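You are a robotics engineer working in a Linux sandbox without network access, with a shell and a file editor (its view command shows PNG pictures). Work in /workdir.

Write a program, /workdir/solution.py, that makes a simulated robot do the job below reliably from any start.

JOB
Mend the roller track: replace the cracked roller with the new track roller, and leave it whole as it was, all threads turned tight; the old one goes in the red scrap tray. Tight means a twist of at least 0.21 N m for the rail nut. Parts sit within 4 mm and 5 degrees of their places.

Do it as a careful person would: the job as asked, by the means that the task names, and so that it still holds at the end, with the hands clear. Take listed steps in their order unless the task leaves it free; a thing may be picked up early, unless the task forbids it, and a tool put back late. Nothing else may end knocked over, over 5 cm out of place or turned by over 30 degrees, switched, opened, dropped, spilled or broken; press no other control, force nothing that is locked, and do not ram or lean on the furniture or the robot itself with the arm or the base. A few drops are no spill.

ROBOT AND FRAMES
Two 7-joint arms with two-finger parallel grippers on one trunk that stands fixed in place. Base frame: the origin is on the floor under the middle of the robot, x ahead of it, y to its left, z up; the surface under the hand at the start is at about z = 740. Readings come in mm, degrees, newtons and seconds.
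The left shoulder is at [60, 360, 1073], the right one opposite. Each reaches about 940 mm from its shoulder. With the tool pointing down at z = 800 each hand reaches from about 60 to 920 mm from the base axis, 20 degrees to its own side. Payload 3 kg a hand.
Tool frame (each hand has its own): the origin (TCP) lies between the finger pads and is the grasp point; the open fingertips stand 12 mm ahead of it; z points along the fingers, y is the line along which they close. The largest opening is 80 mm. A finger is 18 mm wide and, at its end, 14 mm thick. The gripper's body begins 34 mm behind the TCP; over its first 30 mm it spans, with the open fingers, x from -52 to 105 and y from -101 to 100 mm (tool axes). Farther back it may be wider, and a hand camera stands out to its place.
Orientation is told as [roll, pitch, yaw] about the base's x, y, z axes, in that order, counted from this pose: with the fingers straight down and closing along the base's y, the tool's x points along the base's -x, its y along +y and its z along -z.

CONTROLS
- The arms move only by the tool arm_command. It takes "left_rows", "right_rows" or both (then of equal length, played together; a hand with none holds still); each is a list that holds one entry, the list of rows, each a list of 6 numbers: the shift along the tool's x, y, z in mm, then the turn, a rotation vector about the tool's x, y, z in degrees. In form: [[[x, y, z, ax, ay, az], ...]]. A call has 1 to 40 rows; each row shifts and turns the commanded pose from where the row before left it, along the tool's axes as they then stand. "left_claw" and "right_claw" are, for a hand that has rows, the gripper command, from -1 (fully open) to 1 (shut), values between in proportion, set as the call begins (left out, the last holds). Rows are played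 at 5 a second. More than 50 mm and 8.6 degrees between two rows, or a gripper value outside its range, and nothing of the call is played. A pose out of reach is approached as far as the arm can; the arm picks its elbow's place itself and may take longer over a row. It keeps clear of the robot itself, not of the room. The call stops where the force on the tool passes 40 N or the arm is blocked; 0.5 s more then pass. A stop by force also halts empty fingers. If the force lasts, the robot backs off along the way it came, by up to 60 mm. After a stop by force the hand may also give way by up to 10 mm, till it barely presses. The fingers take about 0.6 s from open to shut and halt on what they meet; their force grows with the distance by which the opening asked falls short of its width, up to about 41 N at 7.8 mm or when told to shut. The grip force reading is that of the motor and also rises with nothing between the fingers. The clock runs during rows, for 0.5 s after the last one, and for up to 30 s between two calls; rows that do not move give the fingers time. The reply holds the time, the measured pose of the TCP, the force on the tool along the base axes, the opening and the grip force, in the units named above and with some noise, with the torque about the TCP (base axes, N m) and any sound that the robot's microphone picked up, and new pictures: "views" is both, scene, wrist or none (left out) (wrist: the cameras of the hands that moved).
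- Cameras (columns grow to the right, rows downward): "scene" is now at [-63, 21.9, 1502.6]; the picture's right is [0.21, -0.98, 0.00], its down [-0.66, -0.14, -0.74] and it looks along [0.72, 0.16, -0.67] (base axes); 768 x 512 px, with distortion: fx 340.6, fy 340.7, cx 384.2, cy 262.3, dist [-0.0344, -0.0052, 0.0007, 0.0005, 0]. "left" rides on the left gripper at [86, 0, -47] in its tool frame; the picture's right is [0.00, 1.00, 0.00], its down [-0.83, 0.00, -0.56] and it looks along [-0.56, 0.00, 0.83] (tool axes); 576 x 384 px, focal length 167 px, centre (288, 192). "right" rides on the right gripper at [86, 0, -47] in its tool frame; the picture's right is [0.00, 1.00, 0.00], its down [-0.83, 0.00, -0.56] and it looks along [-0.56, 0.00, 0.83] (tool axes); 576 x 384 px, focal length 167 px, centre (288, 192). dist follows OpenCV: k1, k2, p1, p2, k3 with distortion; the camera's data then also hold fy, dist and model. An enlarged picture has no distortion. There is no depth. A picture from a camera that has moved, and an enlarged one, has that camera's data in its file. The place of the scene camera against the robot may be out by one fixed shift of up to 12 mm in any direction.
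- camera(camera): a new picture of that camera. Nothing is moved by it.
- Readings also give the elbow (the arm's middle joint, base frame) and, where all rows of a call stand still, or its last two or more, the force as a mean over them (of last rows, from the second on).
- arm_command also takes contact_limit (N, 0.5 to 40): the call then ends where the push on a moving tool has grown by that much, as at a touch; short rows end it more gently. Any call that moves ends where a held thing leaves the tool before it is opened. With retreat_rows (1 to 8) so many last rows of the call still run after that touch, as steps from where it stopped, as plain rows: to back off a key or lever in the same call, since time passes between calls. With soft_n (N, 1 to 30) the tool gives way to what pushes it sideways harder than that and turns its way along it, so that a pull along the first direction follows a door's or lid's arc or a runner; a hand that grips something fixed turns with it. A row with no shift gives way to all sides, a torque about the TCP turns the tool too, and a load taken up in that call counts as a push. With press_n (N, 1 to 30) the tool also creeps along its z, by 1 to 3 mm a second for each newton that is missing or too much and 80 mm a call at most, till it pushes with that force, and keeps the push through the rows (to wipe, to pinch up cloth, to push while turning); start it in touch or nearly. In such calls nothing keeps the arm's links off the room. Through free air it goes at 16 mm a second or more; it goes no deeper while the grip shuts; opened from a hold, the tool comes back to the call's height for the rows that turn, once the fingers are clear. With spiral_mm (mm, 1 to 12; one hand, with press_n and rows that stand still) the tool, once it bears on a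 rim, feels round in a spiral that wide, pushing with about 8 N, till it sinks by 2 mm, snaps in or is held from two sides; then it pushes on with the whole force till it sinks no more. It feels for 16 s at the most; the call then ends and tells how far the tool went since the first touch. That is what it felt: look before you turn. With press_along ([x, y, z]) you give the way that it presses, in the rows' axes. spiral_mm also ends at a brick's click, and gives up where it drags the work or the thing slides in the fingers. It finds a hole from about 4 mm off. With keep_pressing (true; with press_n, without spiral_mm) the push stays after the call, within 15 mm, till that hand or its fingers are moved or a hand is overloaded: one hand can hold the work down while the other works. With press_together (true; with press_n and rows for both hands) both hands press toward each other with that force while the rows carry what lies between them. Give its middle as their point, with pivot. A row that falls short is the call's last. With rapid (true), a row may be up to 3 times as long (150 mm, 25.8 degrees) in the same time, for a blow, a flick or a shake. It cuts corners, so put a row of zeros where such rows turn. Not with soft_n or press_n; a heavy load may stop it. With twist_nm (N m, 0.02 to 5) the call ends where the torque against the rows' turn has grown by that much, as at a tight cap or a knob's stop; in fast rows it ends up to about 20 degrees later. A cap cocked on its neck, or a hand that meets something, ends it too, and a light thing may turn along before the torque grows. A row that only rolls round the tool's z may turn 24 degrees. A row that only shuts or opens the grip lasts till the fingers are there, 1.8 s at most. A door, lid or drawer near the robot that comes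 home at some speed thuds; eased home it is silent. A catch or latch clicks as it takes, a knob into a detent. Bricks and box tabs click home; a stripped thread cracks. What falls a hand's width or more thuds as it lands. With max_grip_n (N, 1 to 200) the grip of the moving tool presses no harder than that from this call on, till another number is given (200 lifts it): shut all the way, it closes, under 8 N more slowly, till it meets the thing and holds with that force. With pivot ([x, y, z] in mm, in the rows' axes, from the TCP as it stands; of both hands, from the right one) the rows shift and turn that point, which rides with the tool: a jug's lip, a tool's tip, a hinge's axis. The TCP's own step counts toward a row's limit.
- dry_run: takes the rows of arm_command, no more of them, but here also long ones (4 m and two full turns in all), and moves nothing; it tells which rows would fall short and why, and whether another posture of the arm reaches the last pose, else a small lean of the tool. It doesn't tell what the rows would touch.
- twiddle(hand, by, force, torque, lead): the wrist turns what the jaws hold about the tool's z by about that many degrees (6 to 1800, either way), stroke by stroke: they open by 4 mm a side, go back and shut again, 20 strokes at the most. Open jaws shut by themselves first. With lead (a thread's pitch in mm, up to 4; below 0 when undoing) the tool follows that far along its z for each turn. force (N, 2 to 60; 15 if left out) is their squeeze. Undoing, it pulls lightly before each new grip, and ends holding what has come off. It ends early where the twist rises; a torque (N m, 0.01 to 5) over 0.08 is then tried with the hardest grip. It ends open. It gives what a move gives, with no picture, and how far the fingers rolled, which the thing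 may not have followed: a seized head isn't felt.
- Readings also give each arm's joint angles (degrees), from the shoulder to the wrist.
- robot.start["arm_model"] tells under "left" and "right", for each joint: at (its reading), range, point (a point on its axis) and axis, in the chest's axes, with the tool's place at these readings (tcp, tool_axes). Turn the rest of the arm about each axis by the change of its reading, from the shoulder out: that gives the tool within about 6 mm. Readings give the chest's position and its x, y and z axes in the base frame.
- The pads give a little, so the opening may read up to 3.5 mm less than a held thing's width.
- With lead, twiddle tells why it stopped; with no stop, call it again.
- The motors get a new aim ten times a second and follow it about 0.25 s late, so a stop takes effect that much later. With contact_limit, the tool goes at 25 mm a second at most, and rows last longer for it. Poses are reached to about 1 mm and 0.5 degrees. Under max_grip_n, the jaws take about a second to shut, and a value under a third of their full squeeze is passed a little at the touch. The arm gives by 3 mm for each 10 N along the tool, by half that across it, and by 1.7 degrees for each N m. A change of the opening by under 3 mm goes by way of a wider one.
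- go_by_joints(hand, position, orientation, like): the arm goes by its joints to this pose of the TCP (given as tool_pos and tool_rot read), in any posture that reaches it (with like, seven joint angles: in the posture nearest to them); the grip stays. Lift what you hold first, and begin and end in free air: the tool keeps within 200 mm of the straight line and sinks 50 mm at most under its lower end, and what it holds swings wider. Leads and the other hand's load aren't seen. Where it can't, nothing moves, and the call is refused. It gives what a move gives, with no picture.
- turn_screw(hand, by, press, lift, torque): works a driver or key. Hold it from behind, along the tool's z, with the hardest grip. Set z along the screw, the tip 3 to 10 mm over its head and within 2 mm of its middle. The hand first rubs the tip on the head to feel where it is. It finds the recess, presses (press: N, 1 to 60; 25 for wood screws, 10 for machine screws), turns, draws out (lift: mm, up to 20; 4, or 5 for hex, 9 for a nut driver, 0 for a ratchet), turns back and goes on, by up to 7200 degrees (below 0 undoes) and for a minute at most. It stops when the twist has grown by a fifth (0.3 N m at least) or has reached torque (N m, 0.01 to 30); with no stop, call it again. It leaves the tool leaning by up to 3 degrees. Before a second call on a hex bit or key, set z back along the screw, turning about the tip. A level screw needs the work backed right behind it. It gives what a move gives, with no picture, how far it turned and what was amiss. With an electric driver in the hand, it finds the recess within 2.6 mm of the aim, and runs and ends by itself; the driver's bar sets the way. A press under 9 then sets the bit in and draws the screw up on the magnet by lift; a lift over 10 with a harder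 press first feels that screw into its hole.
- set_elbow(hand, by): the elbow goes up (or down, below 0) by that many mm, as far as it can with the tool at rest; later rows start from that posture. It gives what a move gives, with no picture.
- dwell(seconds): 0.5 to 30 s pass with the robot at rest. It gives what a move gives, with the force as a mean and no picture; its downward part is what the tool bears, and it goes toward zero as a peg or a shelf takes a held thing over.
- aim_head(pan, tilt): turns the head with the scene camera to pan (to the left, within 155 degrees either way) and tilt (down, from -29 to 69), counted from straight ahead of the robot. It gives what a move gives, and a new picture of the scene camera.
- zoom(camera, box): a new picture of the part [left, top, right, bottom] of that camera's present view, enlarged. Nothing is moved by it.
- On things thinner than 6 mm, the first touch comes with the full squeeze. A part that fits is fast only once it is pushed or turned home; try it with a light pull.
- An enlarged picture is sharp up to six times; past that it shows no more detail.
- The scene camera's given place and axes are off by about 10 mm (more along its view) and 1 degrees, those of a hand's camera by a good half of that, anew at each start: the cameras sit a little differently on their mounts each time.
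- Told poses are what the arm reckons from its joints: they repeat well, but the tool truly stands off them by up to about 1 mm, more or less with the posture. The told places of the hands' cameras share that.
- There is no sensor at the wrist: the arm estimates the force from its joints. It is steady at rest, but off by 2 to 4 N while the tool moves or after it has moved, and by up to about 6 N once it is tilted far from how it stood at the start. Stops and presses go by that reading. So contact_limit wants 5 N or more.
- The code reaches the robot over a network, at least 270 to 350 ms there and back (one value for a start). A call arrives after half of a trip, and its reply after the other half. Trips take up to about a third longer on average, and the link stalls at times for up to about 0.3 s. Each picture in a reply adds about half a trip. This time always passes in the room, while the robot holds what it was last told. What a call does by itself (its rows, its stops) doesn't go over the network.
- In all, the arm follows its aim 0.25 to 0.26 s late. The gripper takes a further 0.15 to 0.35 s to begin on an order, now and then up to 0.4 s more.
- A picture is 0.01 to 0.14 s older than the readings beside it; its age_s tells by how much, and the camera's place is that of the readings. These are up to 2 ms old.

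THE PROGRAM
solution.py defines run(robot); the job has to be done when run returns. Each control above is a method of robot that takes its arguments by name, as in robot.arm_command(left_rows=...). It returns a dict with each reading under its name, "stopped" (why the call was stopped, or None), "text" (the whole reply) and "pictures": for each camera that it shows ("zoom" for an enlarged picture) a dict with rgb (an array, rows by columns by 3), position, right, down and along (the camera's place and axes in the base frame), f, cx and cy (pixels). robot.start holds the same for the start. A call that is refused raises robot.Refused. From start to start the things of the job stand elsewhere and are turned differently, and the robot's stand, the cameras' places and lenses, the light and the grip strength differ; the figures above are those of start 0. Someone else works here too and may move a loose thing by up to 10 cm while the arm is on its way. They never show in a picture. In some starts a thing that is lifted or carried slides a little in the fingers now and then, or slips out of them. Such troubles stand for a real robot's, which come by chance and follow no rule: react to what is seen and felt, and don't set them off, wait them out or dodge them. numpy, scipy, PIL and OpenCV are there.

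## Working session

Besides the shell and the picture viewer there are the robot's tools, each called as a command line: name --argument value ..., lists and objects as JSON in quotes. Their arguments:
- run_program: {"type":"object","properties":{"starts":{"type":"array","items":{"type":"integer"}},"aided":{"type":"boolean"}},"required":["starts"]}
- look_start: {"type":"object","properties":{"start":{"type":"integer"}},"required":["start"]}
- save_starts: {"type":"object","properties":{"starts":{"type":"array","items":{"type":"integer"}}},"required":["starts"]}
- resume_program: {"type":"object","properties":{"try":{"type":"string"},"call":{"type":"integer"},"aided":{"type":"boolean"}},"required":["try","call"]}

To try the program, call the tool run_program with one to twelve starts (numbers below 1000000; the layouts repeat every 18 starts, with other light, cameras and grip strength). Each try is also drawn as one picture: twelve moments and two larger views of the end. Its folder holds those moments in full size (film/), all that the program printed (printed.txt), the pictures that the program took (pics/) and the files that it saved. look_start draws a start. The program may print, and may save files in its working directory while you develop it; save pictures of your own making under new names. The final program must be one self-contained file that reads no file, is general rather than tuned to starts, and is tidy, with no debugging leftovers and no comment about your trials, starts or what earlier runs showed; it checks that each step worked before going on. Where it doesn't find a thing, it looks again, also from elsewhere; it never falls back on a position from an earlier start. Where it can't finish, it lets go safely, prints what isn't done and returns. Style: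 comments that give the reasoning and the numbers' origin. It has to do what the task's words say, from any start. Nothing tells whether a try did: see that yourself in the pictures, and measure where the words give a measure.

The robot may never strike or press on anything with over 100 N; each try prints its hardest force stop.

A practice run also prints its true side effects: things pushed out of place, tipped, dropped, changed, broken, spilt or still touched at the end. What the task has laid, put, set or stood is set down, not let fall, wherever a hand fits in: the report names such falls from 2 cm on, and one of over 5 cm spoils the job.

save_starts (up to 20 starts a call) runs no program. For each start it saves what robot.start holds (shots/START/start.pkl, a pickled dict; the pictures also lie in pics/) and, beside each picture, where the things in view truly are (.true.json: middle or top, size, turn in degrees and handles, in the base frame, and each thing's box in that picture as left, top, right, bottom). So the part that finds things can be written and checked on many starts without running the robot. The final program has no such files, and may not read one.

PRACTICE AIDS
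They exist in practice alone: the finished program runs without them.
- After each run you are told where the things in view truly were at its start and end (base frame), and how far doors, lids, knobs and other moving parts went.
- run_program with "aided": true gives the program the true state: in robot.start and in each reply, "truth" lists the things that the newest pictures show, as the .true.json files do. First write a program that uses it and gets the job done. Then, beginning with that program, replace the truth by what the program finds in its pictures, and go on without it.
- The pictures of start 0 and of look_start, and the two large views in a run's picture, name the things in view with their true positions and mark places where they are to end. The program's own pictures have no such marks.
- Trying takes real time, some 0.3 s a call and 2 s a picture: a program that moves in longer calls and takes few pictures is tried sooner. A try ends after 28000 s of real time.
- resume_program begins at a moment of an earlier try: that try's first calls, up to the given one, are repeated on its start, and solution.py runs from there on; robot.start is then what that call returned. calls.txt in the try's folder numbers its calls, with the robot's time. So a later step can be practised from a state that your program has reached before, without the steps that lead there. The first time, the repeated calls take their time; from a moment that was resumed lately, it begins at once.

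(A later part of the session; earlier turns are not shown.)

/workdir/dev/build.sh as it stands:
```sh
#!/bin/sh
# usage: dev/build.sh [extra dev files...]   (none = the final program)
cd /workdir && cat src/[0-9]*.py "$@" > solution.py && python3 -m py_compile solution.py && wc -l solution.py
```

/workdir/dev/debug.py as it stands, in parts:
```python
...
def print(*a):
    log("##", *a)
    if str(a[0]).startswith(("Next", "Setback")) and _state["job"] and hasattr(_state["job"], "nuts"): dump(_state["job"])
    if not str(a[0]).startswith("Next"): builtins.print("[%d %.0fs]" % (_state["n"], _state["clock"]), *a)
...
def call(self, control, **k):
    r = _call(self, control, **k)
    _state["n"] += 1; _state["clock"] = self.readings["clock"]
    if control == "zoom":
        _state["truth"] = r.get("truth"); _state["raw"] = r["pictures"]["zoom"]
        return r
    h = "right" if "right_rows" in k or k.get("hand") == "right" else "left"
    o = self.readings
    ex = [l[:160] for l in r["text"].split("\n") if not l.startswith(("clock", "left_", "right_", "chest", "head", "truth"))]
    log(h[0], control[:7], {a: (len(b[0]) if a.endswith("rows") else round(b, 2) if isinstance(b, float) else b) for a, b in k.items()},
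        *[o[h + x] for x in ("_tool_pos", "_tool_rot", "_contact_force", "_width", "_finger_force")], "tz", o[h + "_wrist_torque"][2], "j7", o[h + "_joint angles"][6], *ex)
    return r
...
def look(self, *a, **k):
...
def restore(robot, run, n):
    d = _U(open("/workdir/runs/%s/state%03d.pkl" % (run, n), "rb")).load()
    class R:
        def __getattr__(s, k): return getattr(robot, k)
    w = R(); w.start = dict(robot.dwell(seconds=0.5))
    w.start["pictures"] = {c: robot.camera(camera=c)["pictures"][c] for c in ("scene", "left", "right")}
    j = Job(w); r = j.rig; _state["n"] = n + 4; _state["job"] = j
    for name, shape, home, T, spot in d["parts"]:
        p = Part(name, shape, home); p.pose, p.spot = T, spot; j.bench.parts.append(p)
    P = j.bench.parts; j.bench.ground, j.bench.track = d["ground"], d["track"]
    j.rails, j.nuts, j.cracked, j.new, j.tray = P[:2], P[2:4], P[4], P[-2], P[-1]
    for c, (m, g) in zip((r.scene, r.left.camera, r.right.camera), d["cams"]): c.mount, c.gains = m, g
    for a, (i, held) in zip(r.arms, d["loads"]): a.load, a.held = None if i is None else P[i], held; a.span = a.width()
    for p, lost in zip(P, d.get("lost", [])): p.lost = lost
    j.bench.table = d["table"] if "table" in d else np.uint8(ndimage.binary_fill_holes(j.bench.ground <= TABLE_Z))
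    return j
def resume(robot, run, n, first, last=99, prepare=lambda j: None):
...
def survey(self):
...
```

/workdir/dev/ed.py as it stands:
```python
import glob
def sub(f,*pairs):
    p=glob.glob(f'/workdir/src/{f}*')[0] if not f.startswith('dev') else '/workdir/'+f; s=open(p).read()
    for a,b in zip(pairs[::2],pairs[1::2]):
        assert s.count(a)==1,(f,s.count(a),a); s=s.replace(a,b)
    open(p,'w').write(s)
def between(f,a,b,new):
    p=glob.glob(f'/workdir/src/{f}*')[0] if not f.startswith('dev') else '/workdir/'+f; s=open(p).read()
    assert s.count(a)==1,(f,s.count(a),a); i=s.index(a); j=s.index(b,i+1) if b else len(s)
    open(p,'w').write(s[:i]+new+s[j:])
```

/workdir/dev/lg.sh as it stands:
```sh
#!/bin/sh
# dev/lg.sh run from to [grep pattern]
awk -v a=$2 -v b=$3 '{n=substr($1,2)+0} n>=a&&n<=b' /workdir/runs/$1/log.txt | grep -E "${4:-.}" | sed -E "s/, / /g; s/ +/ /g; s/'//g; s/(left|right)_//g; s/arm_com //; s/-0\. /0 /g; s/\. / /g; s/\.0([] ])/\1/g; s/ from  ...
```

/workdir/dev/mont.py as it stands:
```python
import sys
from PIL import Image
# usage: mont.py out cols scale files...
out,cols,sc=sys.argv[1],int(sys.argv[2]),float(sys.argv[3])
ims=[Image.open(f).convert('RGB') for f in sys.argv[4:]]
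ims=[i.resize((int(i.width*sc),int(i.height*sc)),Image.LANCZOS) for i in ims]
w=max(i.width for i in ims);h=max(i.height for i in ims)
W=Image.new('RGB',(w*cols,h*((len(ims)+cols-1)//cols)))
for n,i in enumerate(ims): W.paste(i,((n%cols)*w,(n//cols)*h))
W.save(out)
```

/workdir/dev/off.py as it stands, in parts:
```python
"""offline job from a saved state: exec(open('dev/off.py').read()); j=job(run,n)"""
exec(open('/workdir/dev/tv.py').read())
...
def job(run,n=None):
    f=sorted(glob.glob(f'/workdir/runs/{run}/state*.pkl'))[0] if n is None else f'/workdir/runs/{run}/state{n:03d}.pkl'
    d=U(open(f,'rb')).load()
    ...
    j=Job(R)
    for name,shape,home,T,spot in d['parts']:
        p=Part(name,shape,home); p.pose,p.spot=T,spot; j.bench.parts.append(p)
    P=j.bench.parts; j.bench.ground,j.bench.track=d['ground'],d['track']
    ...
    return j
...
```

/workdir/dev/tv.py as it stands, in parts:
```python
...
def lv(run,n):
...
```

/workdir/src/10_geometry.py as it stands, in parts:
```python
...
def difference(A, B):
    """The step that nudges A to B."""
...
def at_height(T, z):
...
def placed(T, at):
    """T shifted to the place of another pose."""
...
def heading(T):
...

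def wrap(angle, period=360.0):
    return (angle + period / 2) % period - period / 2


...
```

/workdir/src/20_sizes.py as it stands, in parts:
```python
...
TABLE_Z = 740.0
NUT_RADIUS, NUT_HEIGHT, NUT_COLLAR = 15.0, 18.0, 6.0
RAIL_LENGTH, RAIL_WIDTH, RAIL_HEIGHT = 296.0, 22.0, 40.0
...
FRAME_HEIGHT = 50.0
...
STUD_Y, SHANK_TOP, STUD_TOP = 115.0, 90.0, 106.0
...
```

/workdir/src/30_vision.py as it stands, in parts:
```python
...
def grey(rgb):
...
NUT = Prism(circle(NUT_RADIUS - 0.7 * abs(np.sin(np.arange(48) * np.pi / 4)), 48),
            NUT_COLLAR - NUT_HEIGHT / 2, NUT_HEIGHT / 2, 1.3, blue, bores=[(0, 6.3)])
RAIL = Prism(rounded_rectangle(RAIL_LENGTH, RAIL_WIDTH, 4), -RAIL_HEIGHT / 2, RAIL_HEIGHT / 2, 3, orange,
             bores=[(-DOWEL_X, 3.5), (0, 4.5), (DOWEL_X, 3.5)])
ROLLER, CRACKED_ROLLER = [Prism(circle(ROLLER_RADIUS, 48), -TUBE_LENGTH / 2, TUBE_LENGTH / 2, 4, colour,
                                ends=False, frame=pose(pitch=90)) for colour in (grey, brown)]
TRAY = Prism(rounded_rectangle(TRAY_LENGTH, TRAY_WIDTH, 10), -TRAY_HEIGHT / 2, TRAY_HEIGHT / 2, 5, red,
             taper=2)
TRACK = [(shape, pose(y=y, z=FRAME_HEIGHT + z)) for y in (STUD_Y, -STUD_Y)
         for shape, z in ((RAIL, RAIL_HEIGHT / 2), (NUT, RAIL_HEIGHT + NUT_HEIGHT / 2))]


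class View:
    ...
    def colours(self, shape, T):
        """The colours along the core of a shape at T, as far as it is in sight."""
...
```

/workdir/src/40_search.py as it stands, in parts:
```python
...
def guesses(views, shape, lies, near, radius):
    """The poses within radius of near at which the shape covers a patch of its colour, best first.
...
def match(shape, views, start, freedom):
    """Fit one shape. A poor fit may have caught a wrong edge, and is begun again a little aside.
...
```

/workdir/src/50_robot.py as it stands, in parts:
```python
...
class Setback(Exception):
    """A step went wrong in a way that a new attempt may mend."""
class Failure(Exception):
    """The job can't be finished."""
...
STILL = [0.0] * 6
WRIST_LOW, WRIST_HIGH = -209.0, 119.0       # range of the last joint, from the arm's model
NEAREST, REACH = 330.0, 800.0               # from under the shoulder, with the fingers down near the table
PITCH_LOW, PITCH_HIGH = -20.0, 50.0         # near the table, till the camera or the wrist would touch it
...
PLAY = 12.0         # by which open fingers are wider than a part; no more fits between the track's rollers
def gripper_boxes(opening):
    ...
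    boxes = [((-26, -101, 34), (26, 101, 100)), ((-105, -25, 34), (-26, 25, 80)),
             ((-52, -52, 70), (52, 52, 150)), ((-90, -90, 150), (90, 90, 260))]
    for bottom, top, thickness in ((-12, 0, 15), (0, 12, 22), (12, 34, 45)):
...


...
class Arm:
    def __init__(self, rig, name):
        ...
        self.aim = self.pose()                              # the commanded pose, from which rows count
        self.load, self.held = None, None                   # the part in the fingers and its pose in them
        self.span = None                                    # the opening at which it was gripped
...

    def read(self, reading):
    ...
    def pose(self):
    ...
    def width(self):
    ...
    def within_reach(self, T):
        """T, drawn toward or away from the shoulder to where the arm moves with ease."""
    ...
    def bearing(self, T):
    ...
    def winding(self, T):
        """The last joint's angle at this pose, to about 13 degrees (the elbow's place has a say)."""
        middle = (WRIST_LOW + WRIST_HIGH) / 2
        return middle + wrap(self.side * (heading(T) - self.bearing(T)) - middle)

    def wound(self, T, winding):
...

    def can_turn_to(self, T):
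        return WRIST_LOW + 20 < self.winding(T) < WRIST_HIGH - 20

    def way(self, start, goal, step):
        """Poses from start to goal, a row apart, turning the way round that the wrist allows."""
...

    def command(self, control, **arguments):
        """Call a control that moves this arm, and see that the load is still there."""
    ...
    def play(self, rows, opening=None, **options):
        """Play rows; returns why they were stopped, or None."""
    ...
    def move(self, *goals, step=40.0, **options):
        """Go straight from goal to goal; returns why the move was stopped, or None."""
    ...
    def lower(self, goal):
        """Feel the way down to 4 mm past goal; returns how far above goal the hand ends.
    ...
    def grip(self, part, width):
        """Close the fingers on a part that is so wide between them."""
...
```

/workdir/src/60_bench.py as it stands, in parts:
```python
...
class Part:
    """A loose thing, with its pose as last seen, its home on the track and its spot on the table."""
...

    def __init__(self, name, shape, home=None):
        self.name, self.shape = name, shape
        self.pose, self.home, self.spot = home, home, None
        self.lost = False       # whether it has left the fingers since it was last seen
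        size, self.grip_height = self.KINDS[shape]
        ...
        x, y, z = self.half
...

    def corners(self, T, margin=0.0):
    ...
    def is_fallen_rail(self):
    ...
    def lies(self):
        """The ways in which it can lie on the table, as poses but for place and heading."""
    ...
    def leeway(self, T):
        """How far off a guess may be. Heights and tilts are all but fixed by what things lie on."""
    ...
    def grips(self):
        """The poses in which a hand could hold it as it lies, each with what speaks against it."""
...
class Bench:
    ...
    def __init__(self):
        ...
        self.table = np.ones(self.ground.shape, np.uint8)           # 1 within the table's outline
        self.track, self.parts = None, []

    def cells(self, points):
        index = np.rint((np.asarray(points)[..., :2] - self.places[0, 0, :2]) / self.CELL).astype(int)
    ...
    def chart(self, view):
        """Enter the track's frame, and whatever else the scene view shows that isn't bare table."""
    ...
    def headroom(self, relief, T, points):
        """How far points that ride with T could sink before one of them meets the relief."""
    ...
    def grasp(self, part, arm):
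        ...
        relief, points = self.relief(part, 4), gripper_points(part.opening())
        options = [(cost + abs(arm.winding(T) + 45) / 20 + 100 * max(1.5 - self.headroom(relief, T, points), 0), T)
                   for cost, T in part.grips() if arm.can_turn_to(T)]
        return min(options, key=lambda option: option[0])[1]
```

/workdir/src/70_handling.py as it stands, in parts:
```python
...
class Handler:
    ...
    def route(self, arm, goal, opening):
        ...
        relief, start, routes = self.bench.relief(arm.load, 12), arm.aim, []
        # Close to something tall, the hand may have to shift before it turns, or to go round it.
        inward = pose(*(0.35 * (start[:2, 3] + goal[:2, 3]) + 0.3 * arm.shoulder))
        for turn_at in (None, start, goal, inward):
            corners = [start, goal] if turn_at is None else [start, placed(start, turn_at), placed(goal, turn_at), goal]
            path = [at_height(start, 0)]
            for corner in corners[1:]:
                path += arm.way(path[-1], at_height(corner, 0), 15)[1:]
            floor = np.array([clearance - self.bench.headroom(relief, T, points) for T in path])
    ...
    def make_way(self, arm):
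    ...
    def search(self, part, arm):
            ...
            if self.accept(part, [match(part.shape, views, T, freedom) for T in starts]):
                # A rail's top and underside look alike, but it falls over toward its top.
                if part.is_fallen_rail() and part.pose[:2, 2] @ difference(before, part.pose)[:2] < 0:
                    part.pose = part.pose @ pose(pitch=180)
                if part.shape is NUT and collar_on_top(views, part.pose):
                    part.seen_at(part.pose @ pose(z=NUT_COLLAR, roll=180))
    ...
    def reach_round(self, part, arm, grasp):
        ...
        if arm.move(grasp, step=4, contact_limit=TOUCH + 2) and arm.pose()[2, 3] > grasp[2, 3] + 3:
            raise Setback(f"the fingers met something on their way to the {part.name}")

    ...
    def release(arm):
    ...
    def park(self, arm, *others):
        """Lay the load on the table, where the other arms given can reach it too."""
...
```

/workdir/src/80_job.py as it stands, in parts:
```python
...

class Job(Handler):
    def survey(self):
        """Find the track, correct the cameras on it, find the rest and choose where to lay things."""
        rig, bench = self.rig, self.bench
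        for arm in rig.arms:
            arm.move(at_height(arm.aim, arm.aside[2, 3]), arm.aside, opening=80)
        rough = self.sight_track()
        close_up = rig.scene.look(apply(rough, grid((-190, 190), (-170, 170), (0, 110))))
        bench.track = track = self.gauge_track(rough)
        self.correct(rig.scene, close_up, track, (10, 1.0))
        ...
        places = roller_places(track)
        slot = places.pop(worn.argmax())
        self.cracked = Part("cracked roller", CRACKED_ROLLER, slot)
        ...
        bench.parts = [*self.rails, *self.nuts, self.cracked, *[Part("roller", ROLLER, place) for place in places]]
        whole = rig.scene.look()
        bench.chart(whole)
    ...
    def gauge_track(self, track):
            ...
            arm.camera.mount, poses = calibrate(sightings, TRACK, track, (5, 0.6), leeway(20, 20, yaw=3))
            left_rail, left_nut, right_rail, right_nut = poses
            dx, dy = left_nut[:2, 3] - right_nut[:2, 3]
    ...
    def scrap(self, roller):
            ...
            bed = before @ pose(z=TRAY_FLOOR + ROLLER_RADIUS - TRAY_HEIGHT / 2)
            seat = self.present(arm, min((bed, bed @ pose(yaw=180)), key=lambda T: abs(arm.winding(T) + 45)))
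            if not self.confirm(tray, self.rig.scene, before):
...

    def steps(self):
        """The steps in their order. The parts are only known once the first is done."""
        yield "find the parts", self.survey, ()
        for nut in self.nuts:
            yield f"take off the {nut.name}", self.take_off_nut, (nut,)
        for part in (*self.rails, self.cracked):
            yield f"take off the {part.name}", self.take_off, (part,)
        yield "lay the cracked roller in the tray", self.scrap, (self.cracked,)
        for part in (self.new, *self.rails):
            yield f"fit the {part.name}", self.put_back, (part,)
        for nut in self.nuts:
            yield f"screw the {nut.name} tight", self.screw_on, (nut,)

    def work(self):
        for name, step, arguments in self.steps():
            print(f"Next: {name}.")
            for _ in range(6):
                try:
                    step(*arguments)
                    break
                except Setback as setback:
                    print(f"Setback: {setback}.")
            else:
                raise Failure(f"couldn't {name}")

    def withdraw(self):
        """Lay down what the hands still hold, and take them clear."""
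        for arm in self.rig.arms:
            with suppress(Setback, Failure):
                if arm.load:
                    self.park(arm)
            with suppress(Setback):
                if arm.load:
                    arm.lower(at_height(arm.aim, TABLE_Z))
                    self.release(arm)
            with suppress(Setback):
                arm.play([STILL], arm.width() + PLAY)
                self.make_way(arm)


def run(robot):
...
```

View /workdir/runs/025_start35/film.png

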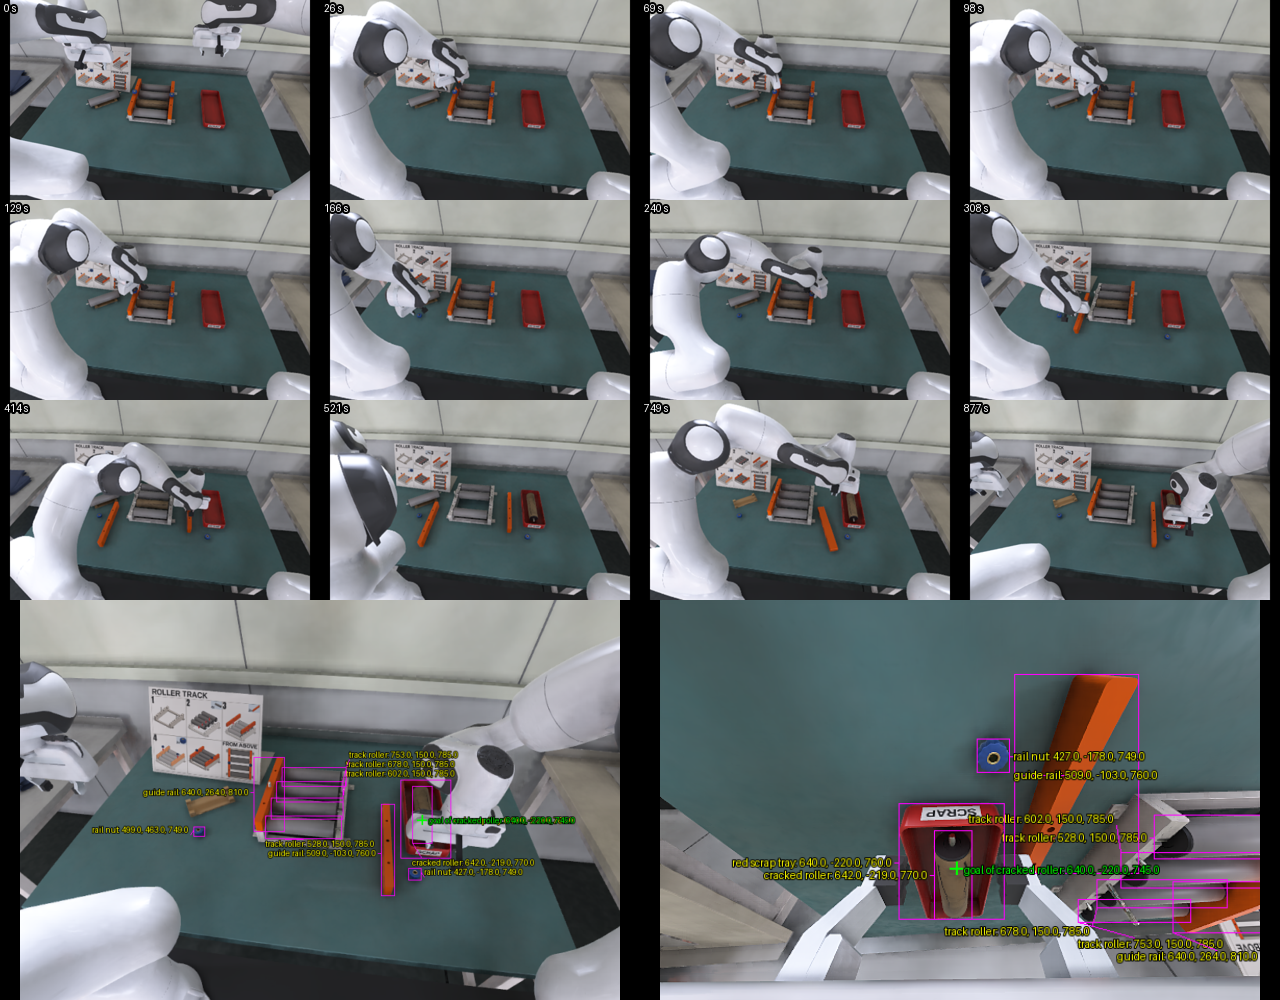

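```bash
cd /workdir && W=190 dev/lg.sh 024_start21 197 204;  W=190 dev/lg.sh 024_start21 215 217 match | tail -3; echo; W=190 dev/lg.sh 022_start35 201 208 ; W=190 dev/lg.sh 023_start35 207 226 "match" | tail -2; r=runs/024_start21; python3 dev/mont.py dev/m0.png 2 1.2 $r/v198_left.png $r/v251_left.png $r/v217_left.png $r/v228_left.png 2>&1 | tail -1; ls $r | grep -E "v(19[5-9]|2[0-6][0-9])_.*png" | tr '\n' ' '
```

```text
[197 534] l {rows: 3} [606.2 649.4 816.8] [-0.2 0.2 0] [-0.5 -0.2 0.1] 34.4 0.1 tz 0.03 j7 -30.4 
[198 538] l {rows: 12 cl: 9.0} [605.9 649.3 771.2] [-0.2 0.2 0] [0.4 1.3 2.5] 34.4 0 tz -0.09 j7 -30.8 
[199 540] l {rows: 4 max_grip_n: 200 claw: 1.0} [606.1 649.4 771.6] [0.1 -0.2 0] [0.4 0 0.9] 22 41.8 tz -0.19 j7 -30.7 
[200 547] l {rows: 33 cl: 14.0} [605.6 649.5 899.7] [0.2 -0.1 0] [1 0.6 -3.5] 22 41.4 tz -0.05 j7 -29.6 
[201 548] l dwell {seconds: 0.5} [605.5 649.4 899.5] [0.2 -0.1 0.1] [1.2 0.6 -3.1] 22 42.3 tz -0.04 j7 -29.6
[202 548] match guide rail [v202_left] 0.83 [605.9 649.3 888.4 0.2 0.5 0.1] TRUE [606 650 888] yaw -90 tilt 0
[202 548] held left rail [ 0.4 -11.1 0.6]
[203 552] l {rows: 40} [539.1 540.2 900.7] [0.2 -0.2 0.1] [-0.9 0.4 1.1] 0 30.3 tz 0.03 j7 -21  heard: thud STOP12 the held thing left the tool; the commanded pose is now the measured one
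[203 552] ## Setback: the left rail has left the fingers.
[203 552] ## Looking for the left rail.
[204 556] l {rows: 13} [565.7 542.2 969.5] [0.2 -0.3 79.8] [-0.3 1.8 -0.5] 0 29.6 tz -0.24 j7 59.5 
[215 596] match guide rail [v211_left v213_left v215_left] 0.88 [568.7 618.7 750.6 90.7 0.1 2.7] TRUE [569 619 751] yaw 103 tilt 90
[217 602] match guide rail [v217_left] 1.00 [ 565 618.4 752.3 90 -0.2 -177.3] TRUE [569 619 751] yaw 103 tilt 90

[201 506] match guide rail [v201_left] 1.00 [561.4 -79.6 760.7 0.1 0.3 0 ] TRUE [561 -79 760] yaw -90 tilt 0
[202 508] l {rows: 3} [560.5 -80.3 815.4] [0 0.3 0.1] [0.2 1.6 0] 33.9 0 tz -0.09 j7 57.3  stops so far: 1 the hardest at 40 N
[203 511] l {rows: 12 cl: 9.0} [561.6 -80.2 771.7] [0.1 -0.1 0.1] [-0.7 1.1 0.3] 33.9 0.2 tz -0.02 j7 58.5  stops so far: 1 the hardest at 40 N
[204 513] l {rows: 4 max_grip_n: 200 claw: 1.0} [561.6 -80.2 771.7] [0 -0.2 0.1] [0.1 1 -0.2] 21.9 39.8 tz 0.16 j7 58.5  stops so far: 1 the hardest at 40 N
[205 514] l dwell {seconds: 0.5} [561.6 -80.3 771.7] [0 -0.3 0] [-0.9 0.9 -0.1] 21.9 39.9 tz 0.17 j7 58.6 stops so far: 1 the hardest at 40 N
[206 514] match guide rail [v206_left] 0.98 [562 -80.6 760 0 0.2 0 ] TRUE [562 -80 760] yaw -90 tilt 0
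[206 514] held right rail [ 0.3 -11.7 0.5]
[207 518] l {rows: 15} [603.3 -18.8 831] [0 -0.2 0.1] [0.1 -0.3 0.7] 0 31.2 tz 0.08 j7 50  stops so far: 1 the hardest at 40 N STOP9 the held thing left the tool; the commanded pose is now t
[207 518] ## Setback: the right rail has left the fingers.
[208 519] l {rows: 3 claw: 0.15} [602.7 -19.3 889.7] [-0.1 0.2 0.1] [-1.2 0.5 0.5] 34 0 tz 0.09 j7 47.8  stops so far: 1 the hardest at 40 N
[223 562] match guide rail [v219_left v221_left v223_left] 0.92 [576.4 -34.7 751.5 92.9 0.1 0.1] TRUE [576 -36 751] yaw 90 tilt 90
[225 567] match guide rail [v225_left] 1.00 [576.2 -35.9 751.1 90 0.2 0.1] TRUE [576 -36 751] yaw 90 tilt 90
FileNotFoundError: [Errno 2] No such file or directory: 'runs/024_start21/v198_left.png'
v196_left.png v202_left.png v205_left.png v207_left.png v209_left.png v211_left.png v213_left.png v215_left.png v217_left.png v223_left.png v227_left.png v231_left.png v239_right.png v242_right.png v250_left.png v256_left.png v259_left.png v263_left.png v267_left.png v269_left.png 
```

```bash
cd /workdir && r=runs/024_start21; python3 dev/mont.py dev/m0.png 2 1.2 $r/v196_left.png $r/v250_left.png $r/v202_left.png $r/v256_left.png $r/v217_left.png $r/v267_left.png
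```

```text
(no output)
```

View /workdir/dev/m0.png

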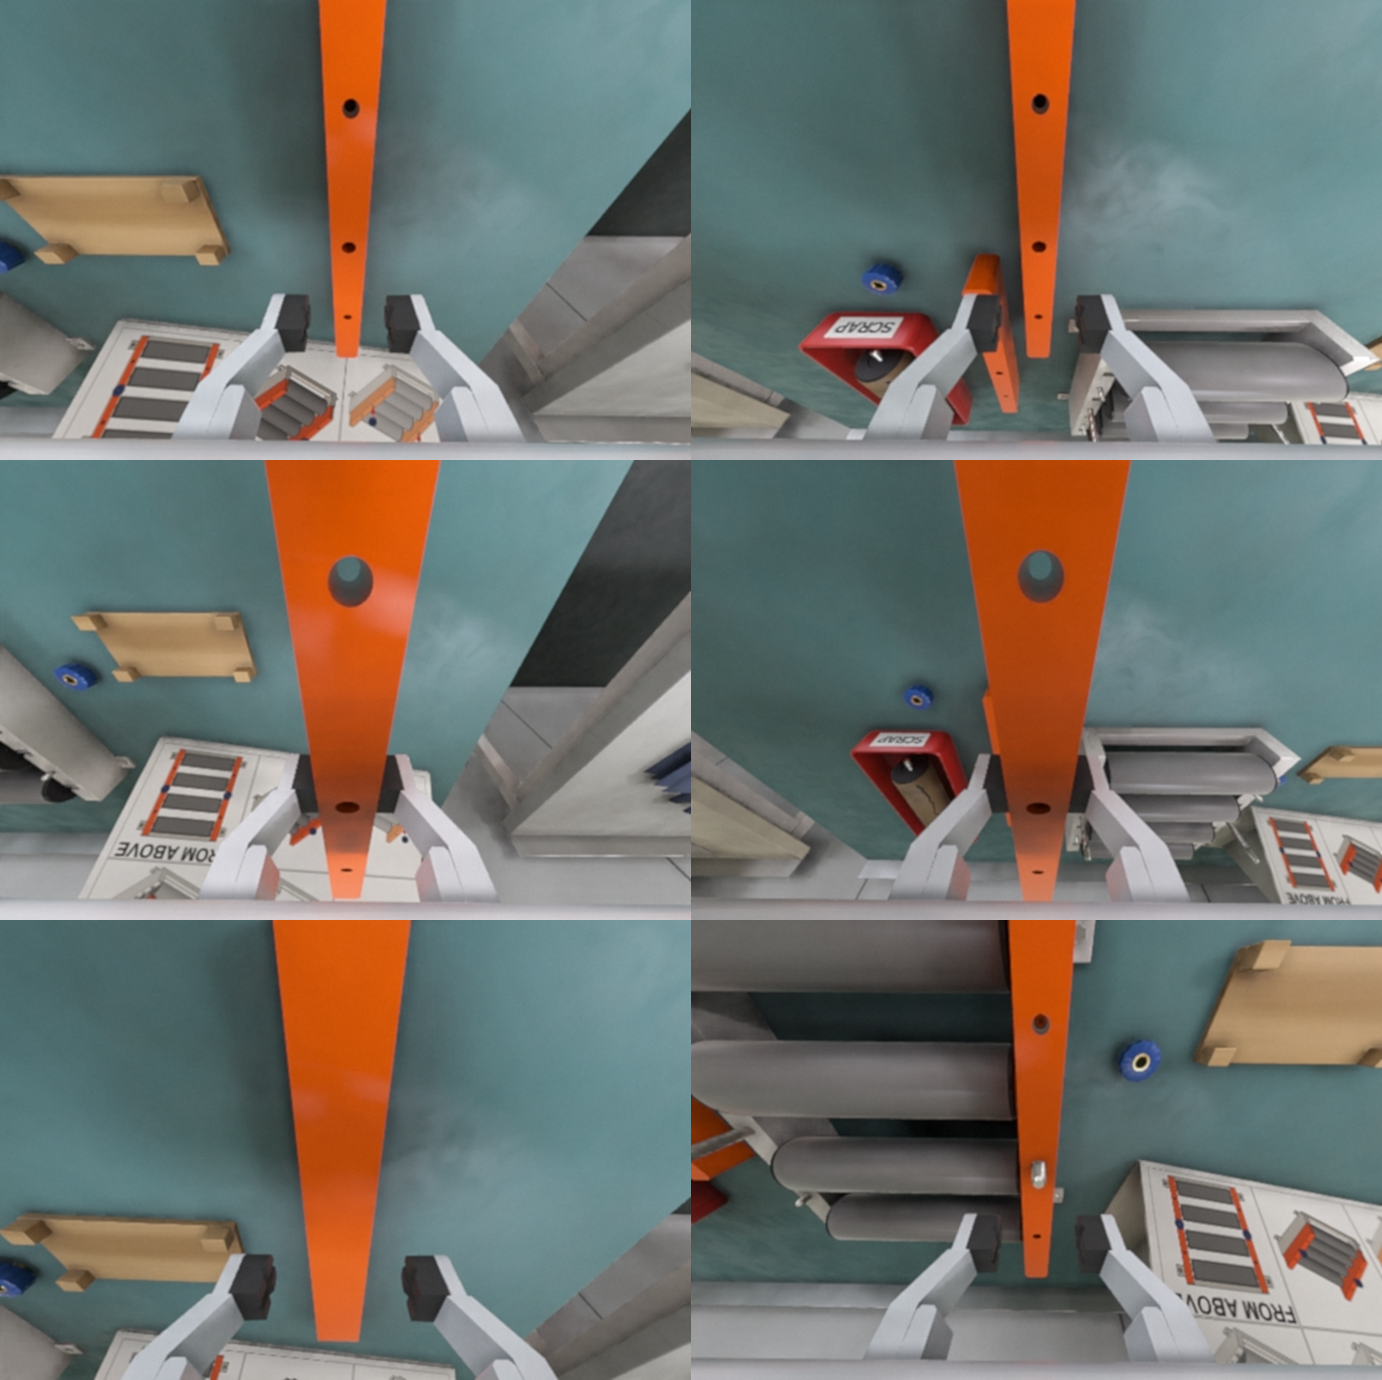

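```bash
cd /workdir && cat > dev/e1.py <<'E'
exec(open('dev/ed.py').read())
sub('10','''def wrap(angle''','''def levelled(T):
    return pose(*T[:3, 3], yaw=heading(T))


def wrap(angle''')
sub('50','((-52, -52, 70), (52, 52, 150))','((-52, -52, 44), (52, 52, 150))',
'''    def way(self, start, goal, step):''','''    def unwind(self):
        """If the wrist has flipped over, bring the arm back to its usual posture, high in the air."""
        if abs(self.read("joint angles")[4]) > 130:
            with suppress(Setback):
                self.move(at_height(self.aim, self.aside[2, 3]), step=20)
            goal = self.within_reach(pose(450, 250 * self.side, self.aside[2, 3] + 50))
            self.command("go_by_joints", hand=self.name, position=goal[:3, 3].tolist(),
                         orientation=[0.0, 0.0, 0.0], like=self.posture)

    def way(self, start, goal, step):''',
'''        self.load, self.held = None, None  ''','''        self.posture = list(self.read("joint angles"))
        self.load, self.held = None, None  ''',
'''            goal = self.within_reach(pose(450, 250 * self.side, self.aside[2, 3] + 50))
            self.command("go_by_joints", hand=self.name, position=goal[:3, 3].tolist(),
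''','''            self.command("go_by_joints", hand=self.name, position=[450.0, 250.0 * self.side, 1130.0],
''')
sub('60','''        self.track, self.parts = None, []
''','''        self.track, self.parts = None, []
        self.barred = []                                            # poses that a hand couldn't get to
''','''        options = [(cost + abs(arm.winding(T) + 45) / 20 + 100 * max(1.5 - self.headroom(relief, T, points), 0), T)
                   for cost, T in part.grips() if arm.can_turn_to(T)]
        return min(options, key=lambda option: option[0])[1]
''','''
        def drawback(grip):
            cost, T = grip
            cost += 500 * sum(abs(difference(T, barred)).max() < 25 for barred in self.barred)
            return cost + arm.strain(T) / 20 + 100 * max(1.5 - self.headroom(relief, T, points), 0)

        return min((grip for grip in part.grips() if arm.can_turn_to(grip[1])), key=drawback)[1]
''')
sub('50','''    def can_turn_to(self, T):
        return WRIST_LOW + 20 < self.winding(T) < WRIST_HIGH - 20
''','''    def strain(self, T):
        return abs(self.winding(T) - WRIST_MIDDLE)

    def can_turn_to(self, T):
        return self.strain(T) < WRIST_HIGH - WRIST_MIDDLE - 20
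''','''        middle = (WRIST_LOW + WRIST_HIGH) / 2
        return middle + wrap(self.side * (heading(T) - self.bearing(T)) - middle)
''','''        return WRIST_MIDDLE + wrap(self.side * (heading(T) - self.bearing(T)) - WRIST_MIDDLE)
''','''NEAREST, REACH =''','''WRIST_MIDDLE = (WRIST_LOW + WRIST_HIGH) / 2
NEAREST, REACH =''')
sub('70','''        # Close to something tall, the hand may have to shift before it turns, or to go round it.
''','''        # The hand turns with its fingers down, lest the wrist flip over. Close to something tall,
        # it may have to shift before it turns, or to go round it.
        first, last = levelled(start), levelled(goal)
''','''            corners = [start, goal] if turn_at is None else [start, placed(start, turn_at), placed(goal, turn_at), goal]
            path = [at_height(start, 0)]
            for corner in corners[1:]:
''','''            turn = [] if turn_at is None else [placed(first, turn_at), placed(last, turn_at)]
            path = [at_height(start, 0)]
            for corner in (first, *turn, last, goal):
''','''            raise Setback(f"the fingers met something''','''            self.bench.barred.append(grasp)
            raise Setback(f"the fingers met something''',
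'''                # A rail's top and underside look alike, but it falls over toward its top.
                if part.is_fallen_rail() and part.pose[:2, 2] @ difference(before, part.pose)[:2] < 0:
                    part.pose = part.pose @ pose(pitch=180)
''','''                # A rail looks alike both ways round and both ways up. It is taken to have turned
                # as little as can be, and to have fallen over toward its top.
                if part.shape is RAIL and part.pose[:3, 0] @ before[:3, 0] < 0:
                    part.pose = part.pose @ pose(yaw=180)
                if part.is_fallen_rail() and part.pose[:2, 2] @ difference(before, part.pose)[:2] < 0:
                    part.pose = part.pose @ pose(roll=180)
''')
sub('80','''key=lambda T: abs(arm.winding(T) + 45)))''','''key=arm.strain))''')
between('80','    def steps(self):',None,'''    def steps(self):
        """The steps in the leaflet's order: what each is called, what does it and to which part."""
        return [("find the parts", lambda _: self.survey(), None),
                *[(f"take off the {nut.name}", self.take_off_nut, nut) for nut in self.nuts],
                *[(f"take off the {part.name}", self.take_off, part) for part in (*self.rails, self.cracked)],
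                ("lay the cracked roller in the tray", self.scrap, self.cracked),
                *[(f"fit the {part.name}", self.put_back, part) for part in (self.new, *self.rails)],
                *[(f"screw the {nut.name} tight", self.screw_on, nut) for nut in self.nuts]]

    @staticmethod
    def attempt(step, part):
        """Each step goes on from wherever its part is, so after a setback it is just begun again."""
        for _ in range(8):
            try:
                return step(part)
            except Setback as setback:
                print(f"Setback: {setback}.")
        raise Failure("there were too many setbacks")

    def work(self):
        steps = self.steps()
        for done, (name, step, part) in enumerate(steps):
            print(f"Next: {name}.")
            try:
                self.attempt(step, part)
            except Failure as failure:
                print(f"Giving up, as {failure}.")
                print(f"Not done: {', '.join(name for name, _, _ in steps[done:])}.")
                return
        print("The track is mended.")

    def withdraw(self):
        """Lay down what the hands still hold, if need be just where it is, and take them clear."""
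        for arm in self.rig.arms:
            with suppress(Setback, Failure):
                if arm.load:
                    self.park(arm)
            with suppress(Setback):
                if arm.load:
                    arm.lower(at_height(arm.aim, TABLE_Z))
                    self.release(arm)
            with suppress(Setback):
                arm.play([STILL], arm.width() + PLAY)
                self.make_way(arm)


def run(robot):
    job = Job(robot)
    try:
        job.work()
    finally:
        job.withdraw()
''')
sub('80','''class Job(Handler):
''','''class Job(Handler):
    def __init__(self, robot):
        super().__init__(robot)
        self.rails = [Part(f"{side} rail", RAIL) for side in ("left", "right")]
        self.nuts = [Part(f"{side} nut", NUT) for side in ("left", "right")]
        self.cracked, self.new = Part("cracked roller", CRACKED_ROLLER), Part("new roller", ROLLER)
        self.tray = Part("scrap tray", TRAY)

''')
between('80','        slot = places.pop(worn.argmax())','        whole = rig.scene.look()','''        self.new.home = slot = places.pop(worn.argmax())
        sound = [Part("roller", ROLLER) for _ in places]
        bench.parts = [*self.rails, *self.nuts, self.cracked, *sound]
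        for part, home in zip(bench.parts, [*[track @ place for _, place in TRACK], slot, *places]):
            part.pose = part.home = home
''')
sub('80','left_rail, left_nut, right_rail, right_nut = poses','left_rail, right_rail, left_nut, right_nut = poses')
sub('30','''TRACK = [(shape, pose(y=y, z=FRAME_HEIGHT + z)) for y in (STUD_Y, -STUD_Y)
         for shape, z in ((RAIL, RAIL_HEIGHT / 2), (NUT, RAIL_HEIGHT + NUT_HEIGHT / 2))]''','''TRACK = [(shape, pose(y=y, z=FRAME_HEIGHT + z))
         for shape, z in ((RAIL, RAIL_HEIGHT / 2), (NUT, RAIL_HEIGHT + NUT_HEIGHT / 2))
         for y in (STUD_Y, -STUD_Y)]''')
sub('60','''    def __init__(self, name, shape, home=None):
        self.name, self.shape = name, shape
        self.pose, self.home, self.spot = home, home, None
''','''    def __init__(self, name, shape):
        self.name, self.shape = name, shape
        self.pose = self.home = self.spot = None
''')
sub('dev/debug.py','p = Part(name, shape, home); p.pose, p.spot = T, spot','p = Part(name, shape); p.home, p.pose, p.spot = home, T, spot','hasattr(_state["job"], "nuts")','_state["job"].tray in _state["job"].bench.parts','"j7", o[h + "_joint angles"][6]','"j", [round(q) for q in o[h + "_joint angles"][4:]]')
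sub('dev/off.py','p=Part(name,shape,home); p.pose,p.spot=T,spot','p=Part(name,shape); p.home,p.pose,p.spot=home,T,spot')
E
python3 dev/e1.py; W=200 dev/lg.sh 025_start42 22 60 "match|##" | head -20; ls runs/025_start35/state* runs/025_start37/state* | tr '\n' ' '
cat > dev/x1.py <<'E'
def run(robot):
    resume(robot, "025_start35", 309, 9, 9)
E
dev/build.sh dev/debug.py dev/x1.py
```

```text
[22 55] match track roller [v022_scene] 0.51 [882.5 410.8 763.4 0.1 0 17.6] TRUE [803 150 785] yaw -90 tilt 0
[22 55] match track roller [v022_scene] 0.45 [842.7 752.7 765.3 0 0.9 -2.6] TRUE [449 386 765] yaw -117 tilt 0
[22 55] match track roller [v022_scene] 0.57 [918.8 498.8 769.8 0 0.1 -64.7] TRUE [803 150 785] yaw -90 tilt 0
[22 55] match track roller [v022_scene] 0.56 [833.9 460.8 762.9 0 0.2 89.1] TRUE [803 150 785] yaw -90 tilt 0
[22 55] match track roller [v022_scene] 0.45 [813.9 629.8 764.4 0 -0.5 -1.1] TRUE [449 386 765] yaw -117 tilt 0
[22 55] match track roller [v022_scene] 0.61 [786.4 684.4 761.4 0 0.7 -62.4] TRUE [449 386 765] yaw -117 tilt 0
[23 55] match track roller [v023_scene] 0.33 [779.8 678.8 761.1 -0.1 2.6 -65.1] TRUE [449 386 765] yaw -117 tilt 0
[24 55] match track roller [v024_scene] 0.27 [920.2 501 771.1 0 0.9 -69.9] TRUE [803 150 785] yaw -90 tilt 0
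[25 55] match track roller [v025_scene] 0.37 [840.2 477.3 762 0.1 1.8 95.9] TRUE [803 150 785] yaw -90 tilt 0
[25 55] ## Looking for the new roller.
[31 79] match track roller [v027_left v029_left v031_left] 0.74 [565.4 145 752.4 0.1 -0.5 -90.1] TRUE [578 150 785] yaw -90 tilt 0
[37 103] match track roller [v033_left v035_left v037_left] 0.56 [565.4 179.1 747.5 0 -2.1 -90.2] TRUE [578 150 785] yaw -90 tilt 0
[46 130] match track roller [v046_scene] 0.51 [882.9 410.7 763.1 0.1 -0.1 17.3] TRUE [803 150 785] yaw -90 tilt 0
[46 130] match track roller [v046_scene] 0.44 [841.4 753.4 766.6 0 0.9 -2.4] TRUE [449 386 765] yaw -117 tilt 0
[46 130] match track roller [v046_scene] 0.52 [882.8 488.3 762.3 0 -0.4 -61.9] TRUE [803 150 785] yaw -90 tilt 0
[46 130] match track roller [v046_scene] 0.47 [825 563.4 767.5 0 0.2 66.1] TRUE [803 150 785] yaw -90 tilt 0
[46 130] match track roller [v046_scene] 0.46 [839.3 468.8 777.7 0 0 -42.1] TRUE [803 150 785] yaw -90 tilt 0
[46 130] match track roller [v046_scene] 0.63 [449.8 384.7 764.3 0 -0.1 62.3] TRUE [449 386 765] yaw -117 tilt 0
[52 146] match track roller [v048_left v050_left v052_left] 0.92 [450.2 387 764 0 -0.1 62.6] TRUE [449 386 765] yaw -117 tilt 0
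[54 152] match red scrap tray [v054_scene] 0.93 [ 692.2 -217.8 760 0 0 -0.1] 
runs/025_start35/state027.pkl runs/025_start35/state060.pkl runs/025_start35/state095.pkl runs/025_start35/state104.pkl runs/025_start35/state131.pkl runs/025_start35/state146.pkl runs/025_start35/state164.pkl runs/025_start35/state187.pkl runs/025_start35/state209.pkl runs/025_start35/state228.pkl runs/025_start35/state234.pkl runs/025_start35/state270.pkl runs/025_start35/state309.pkl runs/025_start35/state314.pkl runs/025_start35/state320.pkl runs/025_start35/state326.pkl runs/025_start37/state027.pkl runs/025_start37/state062.pkl runs/025_start37/state095.pkl runs/025_start37/state110.pkl runs/025_start37/state125.pkl runs/025_start37/state143.pkl runs/025_start37/state167.pkl runs/025_start37/state189.pkl runs/025_start37/state208.pkl runs/025_start37/state227.pkl runs/025_start37/state236.pkl runs/025_start37/state252.pkl runs/025_start37/state256.pkl runs/025_start37/state260.pkl runs/025_start37/state264.pkl runs/025_start37/state268.pkl 1687 solution.py
```

resume_program --try "025_start35" --call 309 --aided true

```text
start 35: the program ran to its end; ended at 888 s after 47 calls; force stops 0; side effects: rb rail1 is still touched; picture: runs/026_start35/film.png
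truly, at the start (base frame, mm): track roller middle [528.0, 150.0, 785.0], turned -90.0 degrees; track roller middle [630.0, 477.0, 771.0], turned -54.0 degrees; track roller middle [678.0, 150.0, 785.0], turned -90.0 degrees; track roller middle [753.0, 150.0, 785.0], turned -90.0 degrees; guide rail middle [640.0, 265.0, 810.0], turned -90.0 degrees; guide rail middle [640.0, 35.0, 810.0], turned -90.0 degrees; rail nut middle [640.0, 265.0, 839.0], turned -90.0 degrees; rail nut middle [640.0, 35.0, 839.0], turned -90.0 degrees; cracked roller middle [603.0, 150.0, 785.0], turned -90.0 degrees; red scrap tray top [640.0, -220.0, 745.0], turned -90.0 degrees; roller rest middle [630.0, 477.0, 749.0], turned -54.0 degrees; red scrap tray middle [640.0, -220.0, 760.0], turned -90.0 degrees; leaflet middle [843.0, 538.0, 873.0], turned -93.0 degrees
truly, at the end (base frame, mm): track roller middle [528.0, 150.0, 785.0], turned -90.0 degrees; track roller middle [602.0, 150.0, 785.0], turned -90.0 degrees; track roller middle [678.0, 150.0, 785.0], turned -90.0 degrees; track roller middle [753.0, 150.0, 785.0], turned -90.0 degrees; guide rail middle [640.0, 264.0, 810.0], turned -90.0 degrees; guide rail middle [502.0, -108.0, 789.0], turned 90.0 degrees; rail nut middle [499.0, 463.0, 749.0], turned 92.0 degrees; rail nut middle [427.0, -178.0, 749.0], turned -13.0 degrees; cracked roller middle [642.0, -219.0, 770.0], turned -180.0 degrees; red scrap tray middle [640.0, -220.0, 760.0], turned -90.0 degrees
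[318 844s] Setback: the right arm falls short of its goal.
[323 850s] Setback: the right arm falls short of its goal.
[328 856s] Setback: the right arm falls short of its goal.
[334 863s] Setback: the right arm falls short of its goal.
[339 868s] Setback: the right arm falls short of its goal.
[345 876s] Setback: the right arm falls short of its goal.
[351 883s] Setback: the right arm falls short of its goal.
[356 888s] Setback: the right arm falls short of its goal.
[356 888s] Giving up, as there were too many setbacks.
[356 888s] Not done: fit the right rail.
[356 888s] done
```

```bash
cd /workdir && cat > dev/t3.py <<'E'
exec(open('dev/off.py').read())
ims=[]
for run in sorted(glob.glob('runs/02[245]*')):
    run=run[5:]; j=job(run); b=j.bench; v=lv(run,22); true=j.new.pose; b.parts=b.parts[:-2]; b.chart(lv(run,21)); part=j.new
    relief=b.relief(part,0); t0=time.time()
    G=list(islice((T for T in guesses([v],ROLLER,part.lies(),b.track[:2,3],650) if b.table[b.cells(T[:3,3])] and b.headroom(relief,T,part.points)<20),30))
    rank=[i for i,T in enumerate(G) if np.linalg.norm(T[:2,3]-true[:2,3])<40]
    S=[match(ROLLER,[v],T,1.4*part.leeway(T)) for T in G[:14]]
    ok=[s for T,s in S if np.linalg.norm(T[:2,3]-true[:2,3])<20]; bad=sorted([s for T,s in S if np.linalg.norm(T[:2,3]-true[:2,3])>=20])[::-1]
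    print(run,len(G),rank,np.array(ok),np.array(bad[:4]),'grey %.2f'%grey(v.colours(ROLLER,true)).mean(),np.median(v.colours(ROLLER,true),0).round(),'%.0fs'%(time.time()-t0))
E
python3 dev/t3.py
```

```text
022_start19 30 [0, 17] [0.96] [0.6  0.45 0.44 0.43] grey 1.00 [129. 132. 133.] 4s
022_start20 16 [0, 7] [0.96] [0.48 0.45 0.43 0.4 ] grey 0.91 [141. 146. 148.] 4sTraceback (most recent call last):
  File "/workdir/dev/t3.py", line 10, in <module>
    print(run,len(G),rank,np.array(ok),np.array(bad[:4]),'grey %.2f'%grey(v.colours(ROLLER,true)).mean(),np.median(v.colours(ROLLER,true),0).round(),'%.0fs'%(time.time()-t0))
                                                                     ~~~~^^^^^^^^^^^^^^^^^^^^^^^^
  File "<string>", line 45, in grey
  File "<string>", line 8, in hue_saturation_value
cv2.error: OpenCV(4.12.0) /io/opencv/modules/imgproc/src/color.cpp:199: error: (-215:Assertion failed) !_src.empty() in function 'cvtColor'
```

```bash
cd /workdir && cat > dev/e1.py <<'E'
exec(open('dev/ed.py').read())
sub('80','''    @staticmethod
    def attempt(step, part):''','''    def attempt(self, step, part):''','''                return step(part)
''','''                for arm in self.rig.arms:
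                    arm.unwind()
                return step(part)
''')
E
python3 dev/e1.py; dev/build.sh dev/debug.py dev/x1.py; W=140 dev/lg.sh 026_start35 313 316; sed -i "s/,'grey %.2f'%grey(v.colours(ROLLER,true)).mean(),np.median(v.colours(ROLLER,true),0).round()/,len(c:=v.colours(ROLLER,true)),len(c) and ('%.2f'%grey(c).mean(),np.median(c,0).round().tolist())/" dev/t3.py; python3 dev/t3.py
```

```text
1688 solution.py
[313 0] ## Next: fit the right rail.
[314 840] l dwell {seconds: 0.5} [329 590.2 1080] [0 0.1 0] [0 -0.2 -0.6] 52.6 0 tz 0.12 j [-11 66 -31]
[315 840] match guide rail [v315_right] 0.88 [ 491.3 -109 787.1 1.5 -1.9 -0.3] TRUE [492 -109 787] yaw 90 tilt 3
[315 840] held right rail [ 37.1 -12.9 0.6]
[316 842] r {rows: 10} [459.6 -107.2 796.4] [1.6 -2.8 -0.2] [-0.7 -0.9 -0.1] 21.9 40.3 tz -0.26 j [162 -33 -132] right hand out of reach app
022_start19 30 [0, 17] [0.96] [0.6  0.45 0.44 0.43] 45 ('1.00', [129.0, 132.0, 133.0]) 4s
022_start20 16 [0, 7] [0.96] [0.48 0.45 0.43 0.4 ] 45 ('0.91', [141.0, 146.0, 148.0]) 4s
022_start21 24 [] [] [0.53 0.42 0.4  0.4 ] 0 0 5s
022_start22 25 [0] [0.9] [0.56 0.56 0.48 0.45] 45 ('1.00', [128.0, 124.0, 125.0]) 4s
022_start23 19 [0] [0.94] [0.63 0.56 0.47 0.44] 45 ('0.98', [118.0, 117.0, 118.0]) 4s
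022_start24 9 [0] [0.9] [0.46 0.29 0.23 0.18] 45 ('0.93', [143.0, 147.0, 149.0]) 3s
022_start25 11 [0, 6] [0.95 0.17] [0.76 0.53 0.49 0.38] 45 ('0.87', [148.0, 154.0, 157.0]) 3s
022_start26 24 [0] [0.93] [0.5  0.49 0.47 0.37] 45 ('0.91', [154.0, 159.0, 161.0]) 5s
022_start30 25 [0, 15] [0.94] [0.57 0.5  0.5  0.44] 45 ('0.99', [151.0, 154.0, 155.0]) 4s
022_start32 20 [0, 18] [0.9] [0.5  0.45 0.41 0.38] 45 ('0.95', [127.0, 130.0, 131.0]) 5s
022_start34 29 [0, 20] [0.97] [0.58 0.57 0.45 0.43] 45 ('0.99', [137.0, 140.0, 141.0]) 4s
022_start35 28 [0, 17] [0.99] [0.66 0.58 0.46 0.46] 45 ('0.99', [138.0, 141.0, 143.0]) 4s
024_start21 30 [4] [0.78] [0.68 0.65 0.64 0.63] 45 ('0.69', [130.0, 137.0, 143.0]) 5s
024_start22 30 [0] [0.83] [0.7  0.65 0.58 0.55] 45 ('1.00', [128.0, 126.0, 127.0]) 5s
024_start23 30 [1] [0.9] [0.65 0.63 0.62 0.56] 45 ('0.98', [117.0, 118.0, 117.0]) 5s
024_start27 30 [0, 15] [0.93] [0.71 0.66 0.65 0.63] 45 ('0.92', [120.0, 125.0, 130.0]) 4s
024_start28 30 [0] [0.75] [0.7  0.67 0.66 0.65] 45 ('0.78', [168.0, 174.0, 180.0]) 5s
024_start29 30 [0] [0.97] [0.68 0.66 0.66 0.66] 45 ('0.98', [111.0, 114.0, 115.0]) 4s
024_start31 30 [0] [0.9] [0.71 0.67 0.65 0.64] 45 ('1.00', [139.0, 140.0, 143.0]) 4s
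024_start33 30 [0] [0.91] [0.7  0.67 0.59 0.55] 45 ('0.99', [108.0, 110.0, 112.0]) 4s
024_start35 30 [0, 25] [0.93] [0.77 0.69 0.69 0.61] 45 ('0.97', [136.0, 140.0, 140.0]) 4s
024_start36 30 [1] [0.86] [0.77 0.71 0.67 0.63] 45 ('0.64', [148.0, 156.0, 161.0]) 4s
025_start35 30 [0, 25] [0.91] [0.77 0.66 0.63 0.61] 45 ('0.97', [136.0, 140.0, 141.0]) 4s
025_start37 30 [0] [0.9] [0.67 0.64 0.61 0.59] 45 ('0.90', [146.0, 152.0, 155.0]) 4s
025_start38 30 [0, 14, 17] [0.98] [0.66 0.6  0.57 0.56] 45 ('0.99', [106.0, 106.0, 108.0]) 4s
025_start39 30 [0] [0.86] [0.73 0.68 0.62 0.61] 45 ('0.97', [151.0, 154.0, 159.0]) 4s
025_start40 30 [0] [0.83] [0.68 0.64 0.63 0.63] 45 ('1.00', [96.0, 95.0, 96.0]) 4s
025_start41 29 [0] [0.91] [0.73 0.67 0.64 0.59] 45 ('1.00', [131.0, 129.0, 129.0]) 4s
025_start42 27 [9] [0.56] [0.71 0.61 0.57 0.56] 45 ('0.48', [139.0, 148.0, 155.0]) 4s
025_start43 30 [0, 27] [0.86] [0.6  0.55 0.55 0.54] 45 ('0.90', [147.0, 154.0, 155.0]) 5s
025_start44 30 [0, 20] [0.8] [0.69 0.66 0.64 0.62] 45 ('0.91', [142.0, 147.0, 150.0]) 5s
025_start45 30 [0, 19, 22] [0.73] [0.61 0.6  0.57 0.55] 45 ('0.91', [131.0, 135.0, 139.0]) 5s
025_start46 30 [0, 29] [0.92] [0.67 0.66 0.64 0.64] 45 ('0.86', [109.0, 113.0, 116.0]) 4s
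025_start47 30 [0] [0.86] [0.69 0.67 0.63 0.62] 45 ('0.96', [132.0, 136.0, 138.0]) 4s
```

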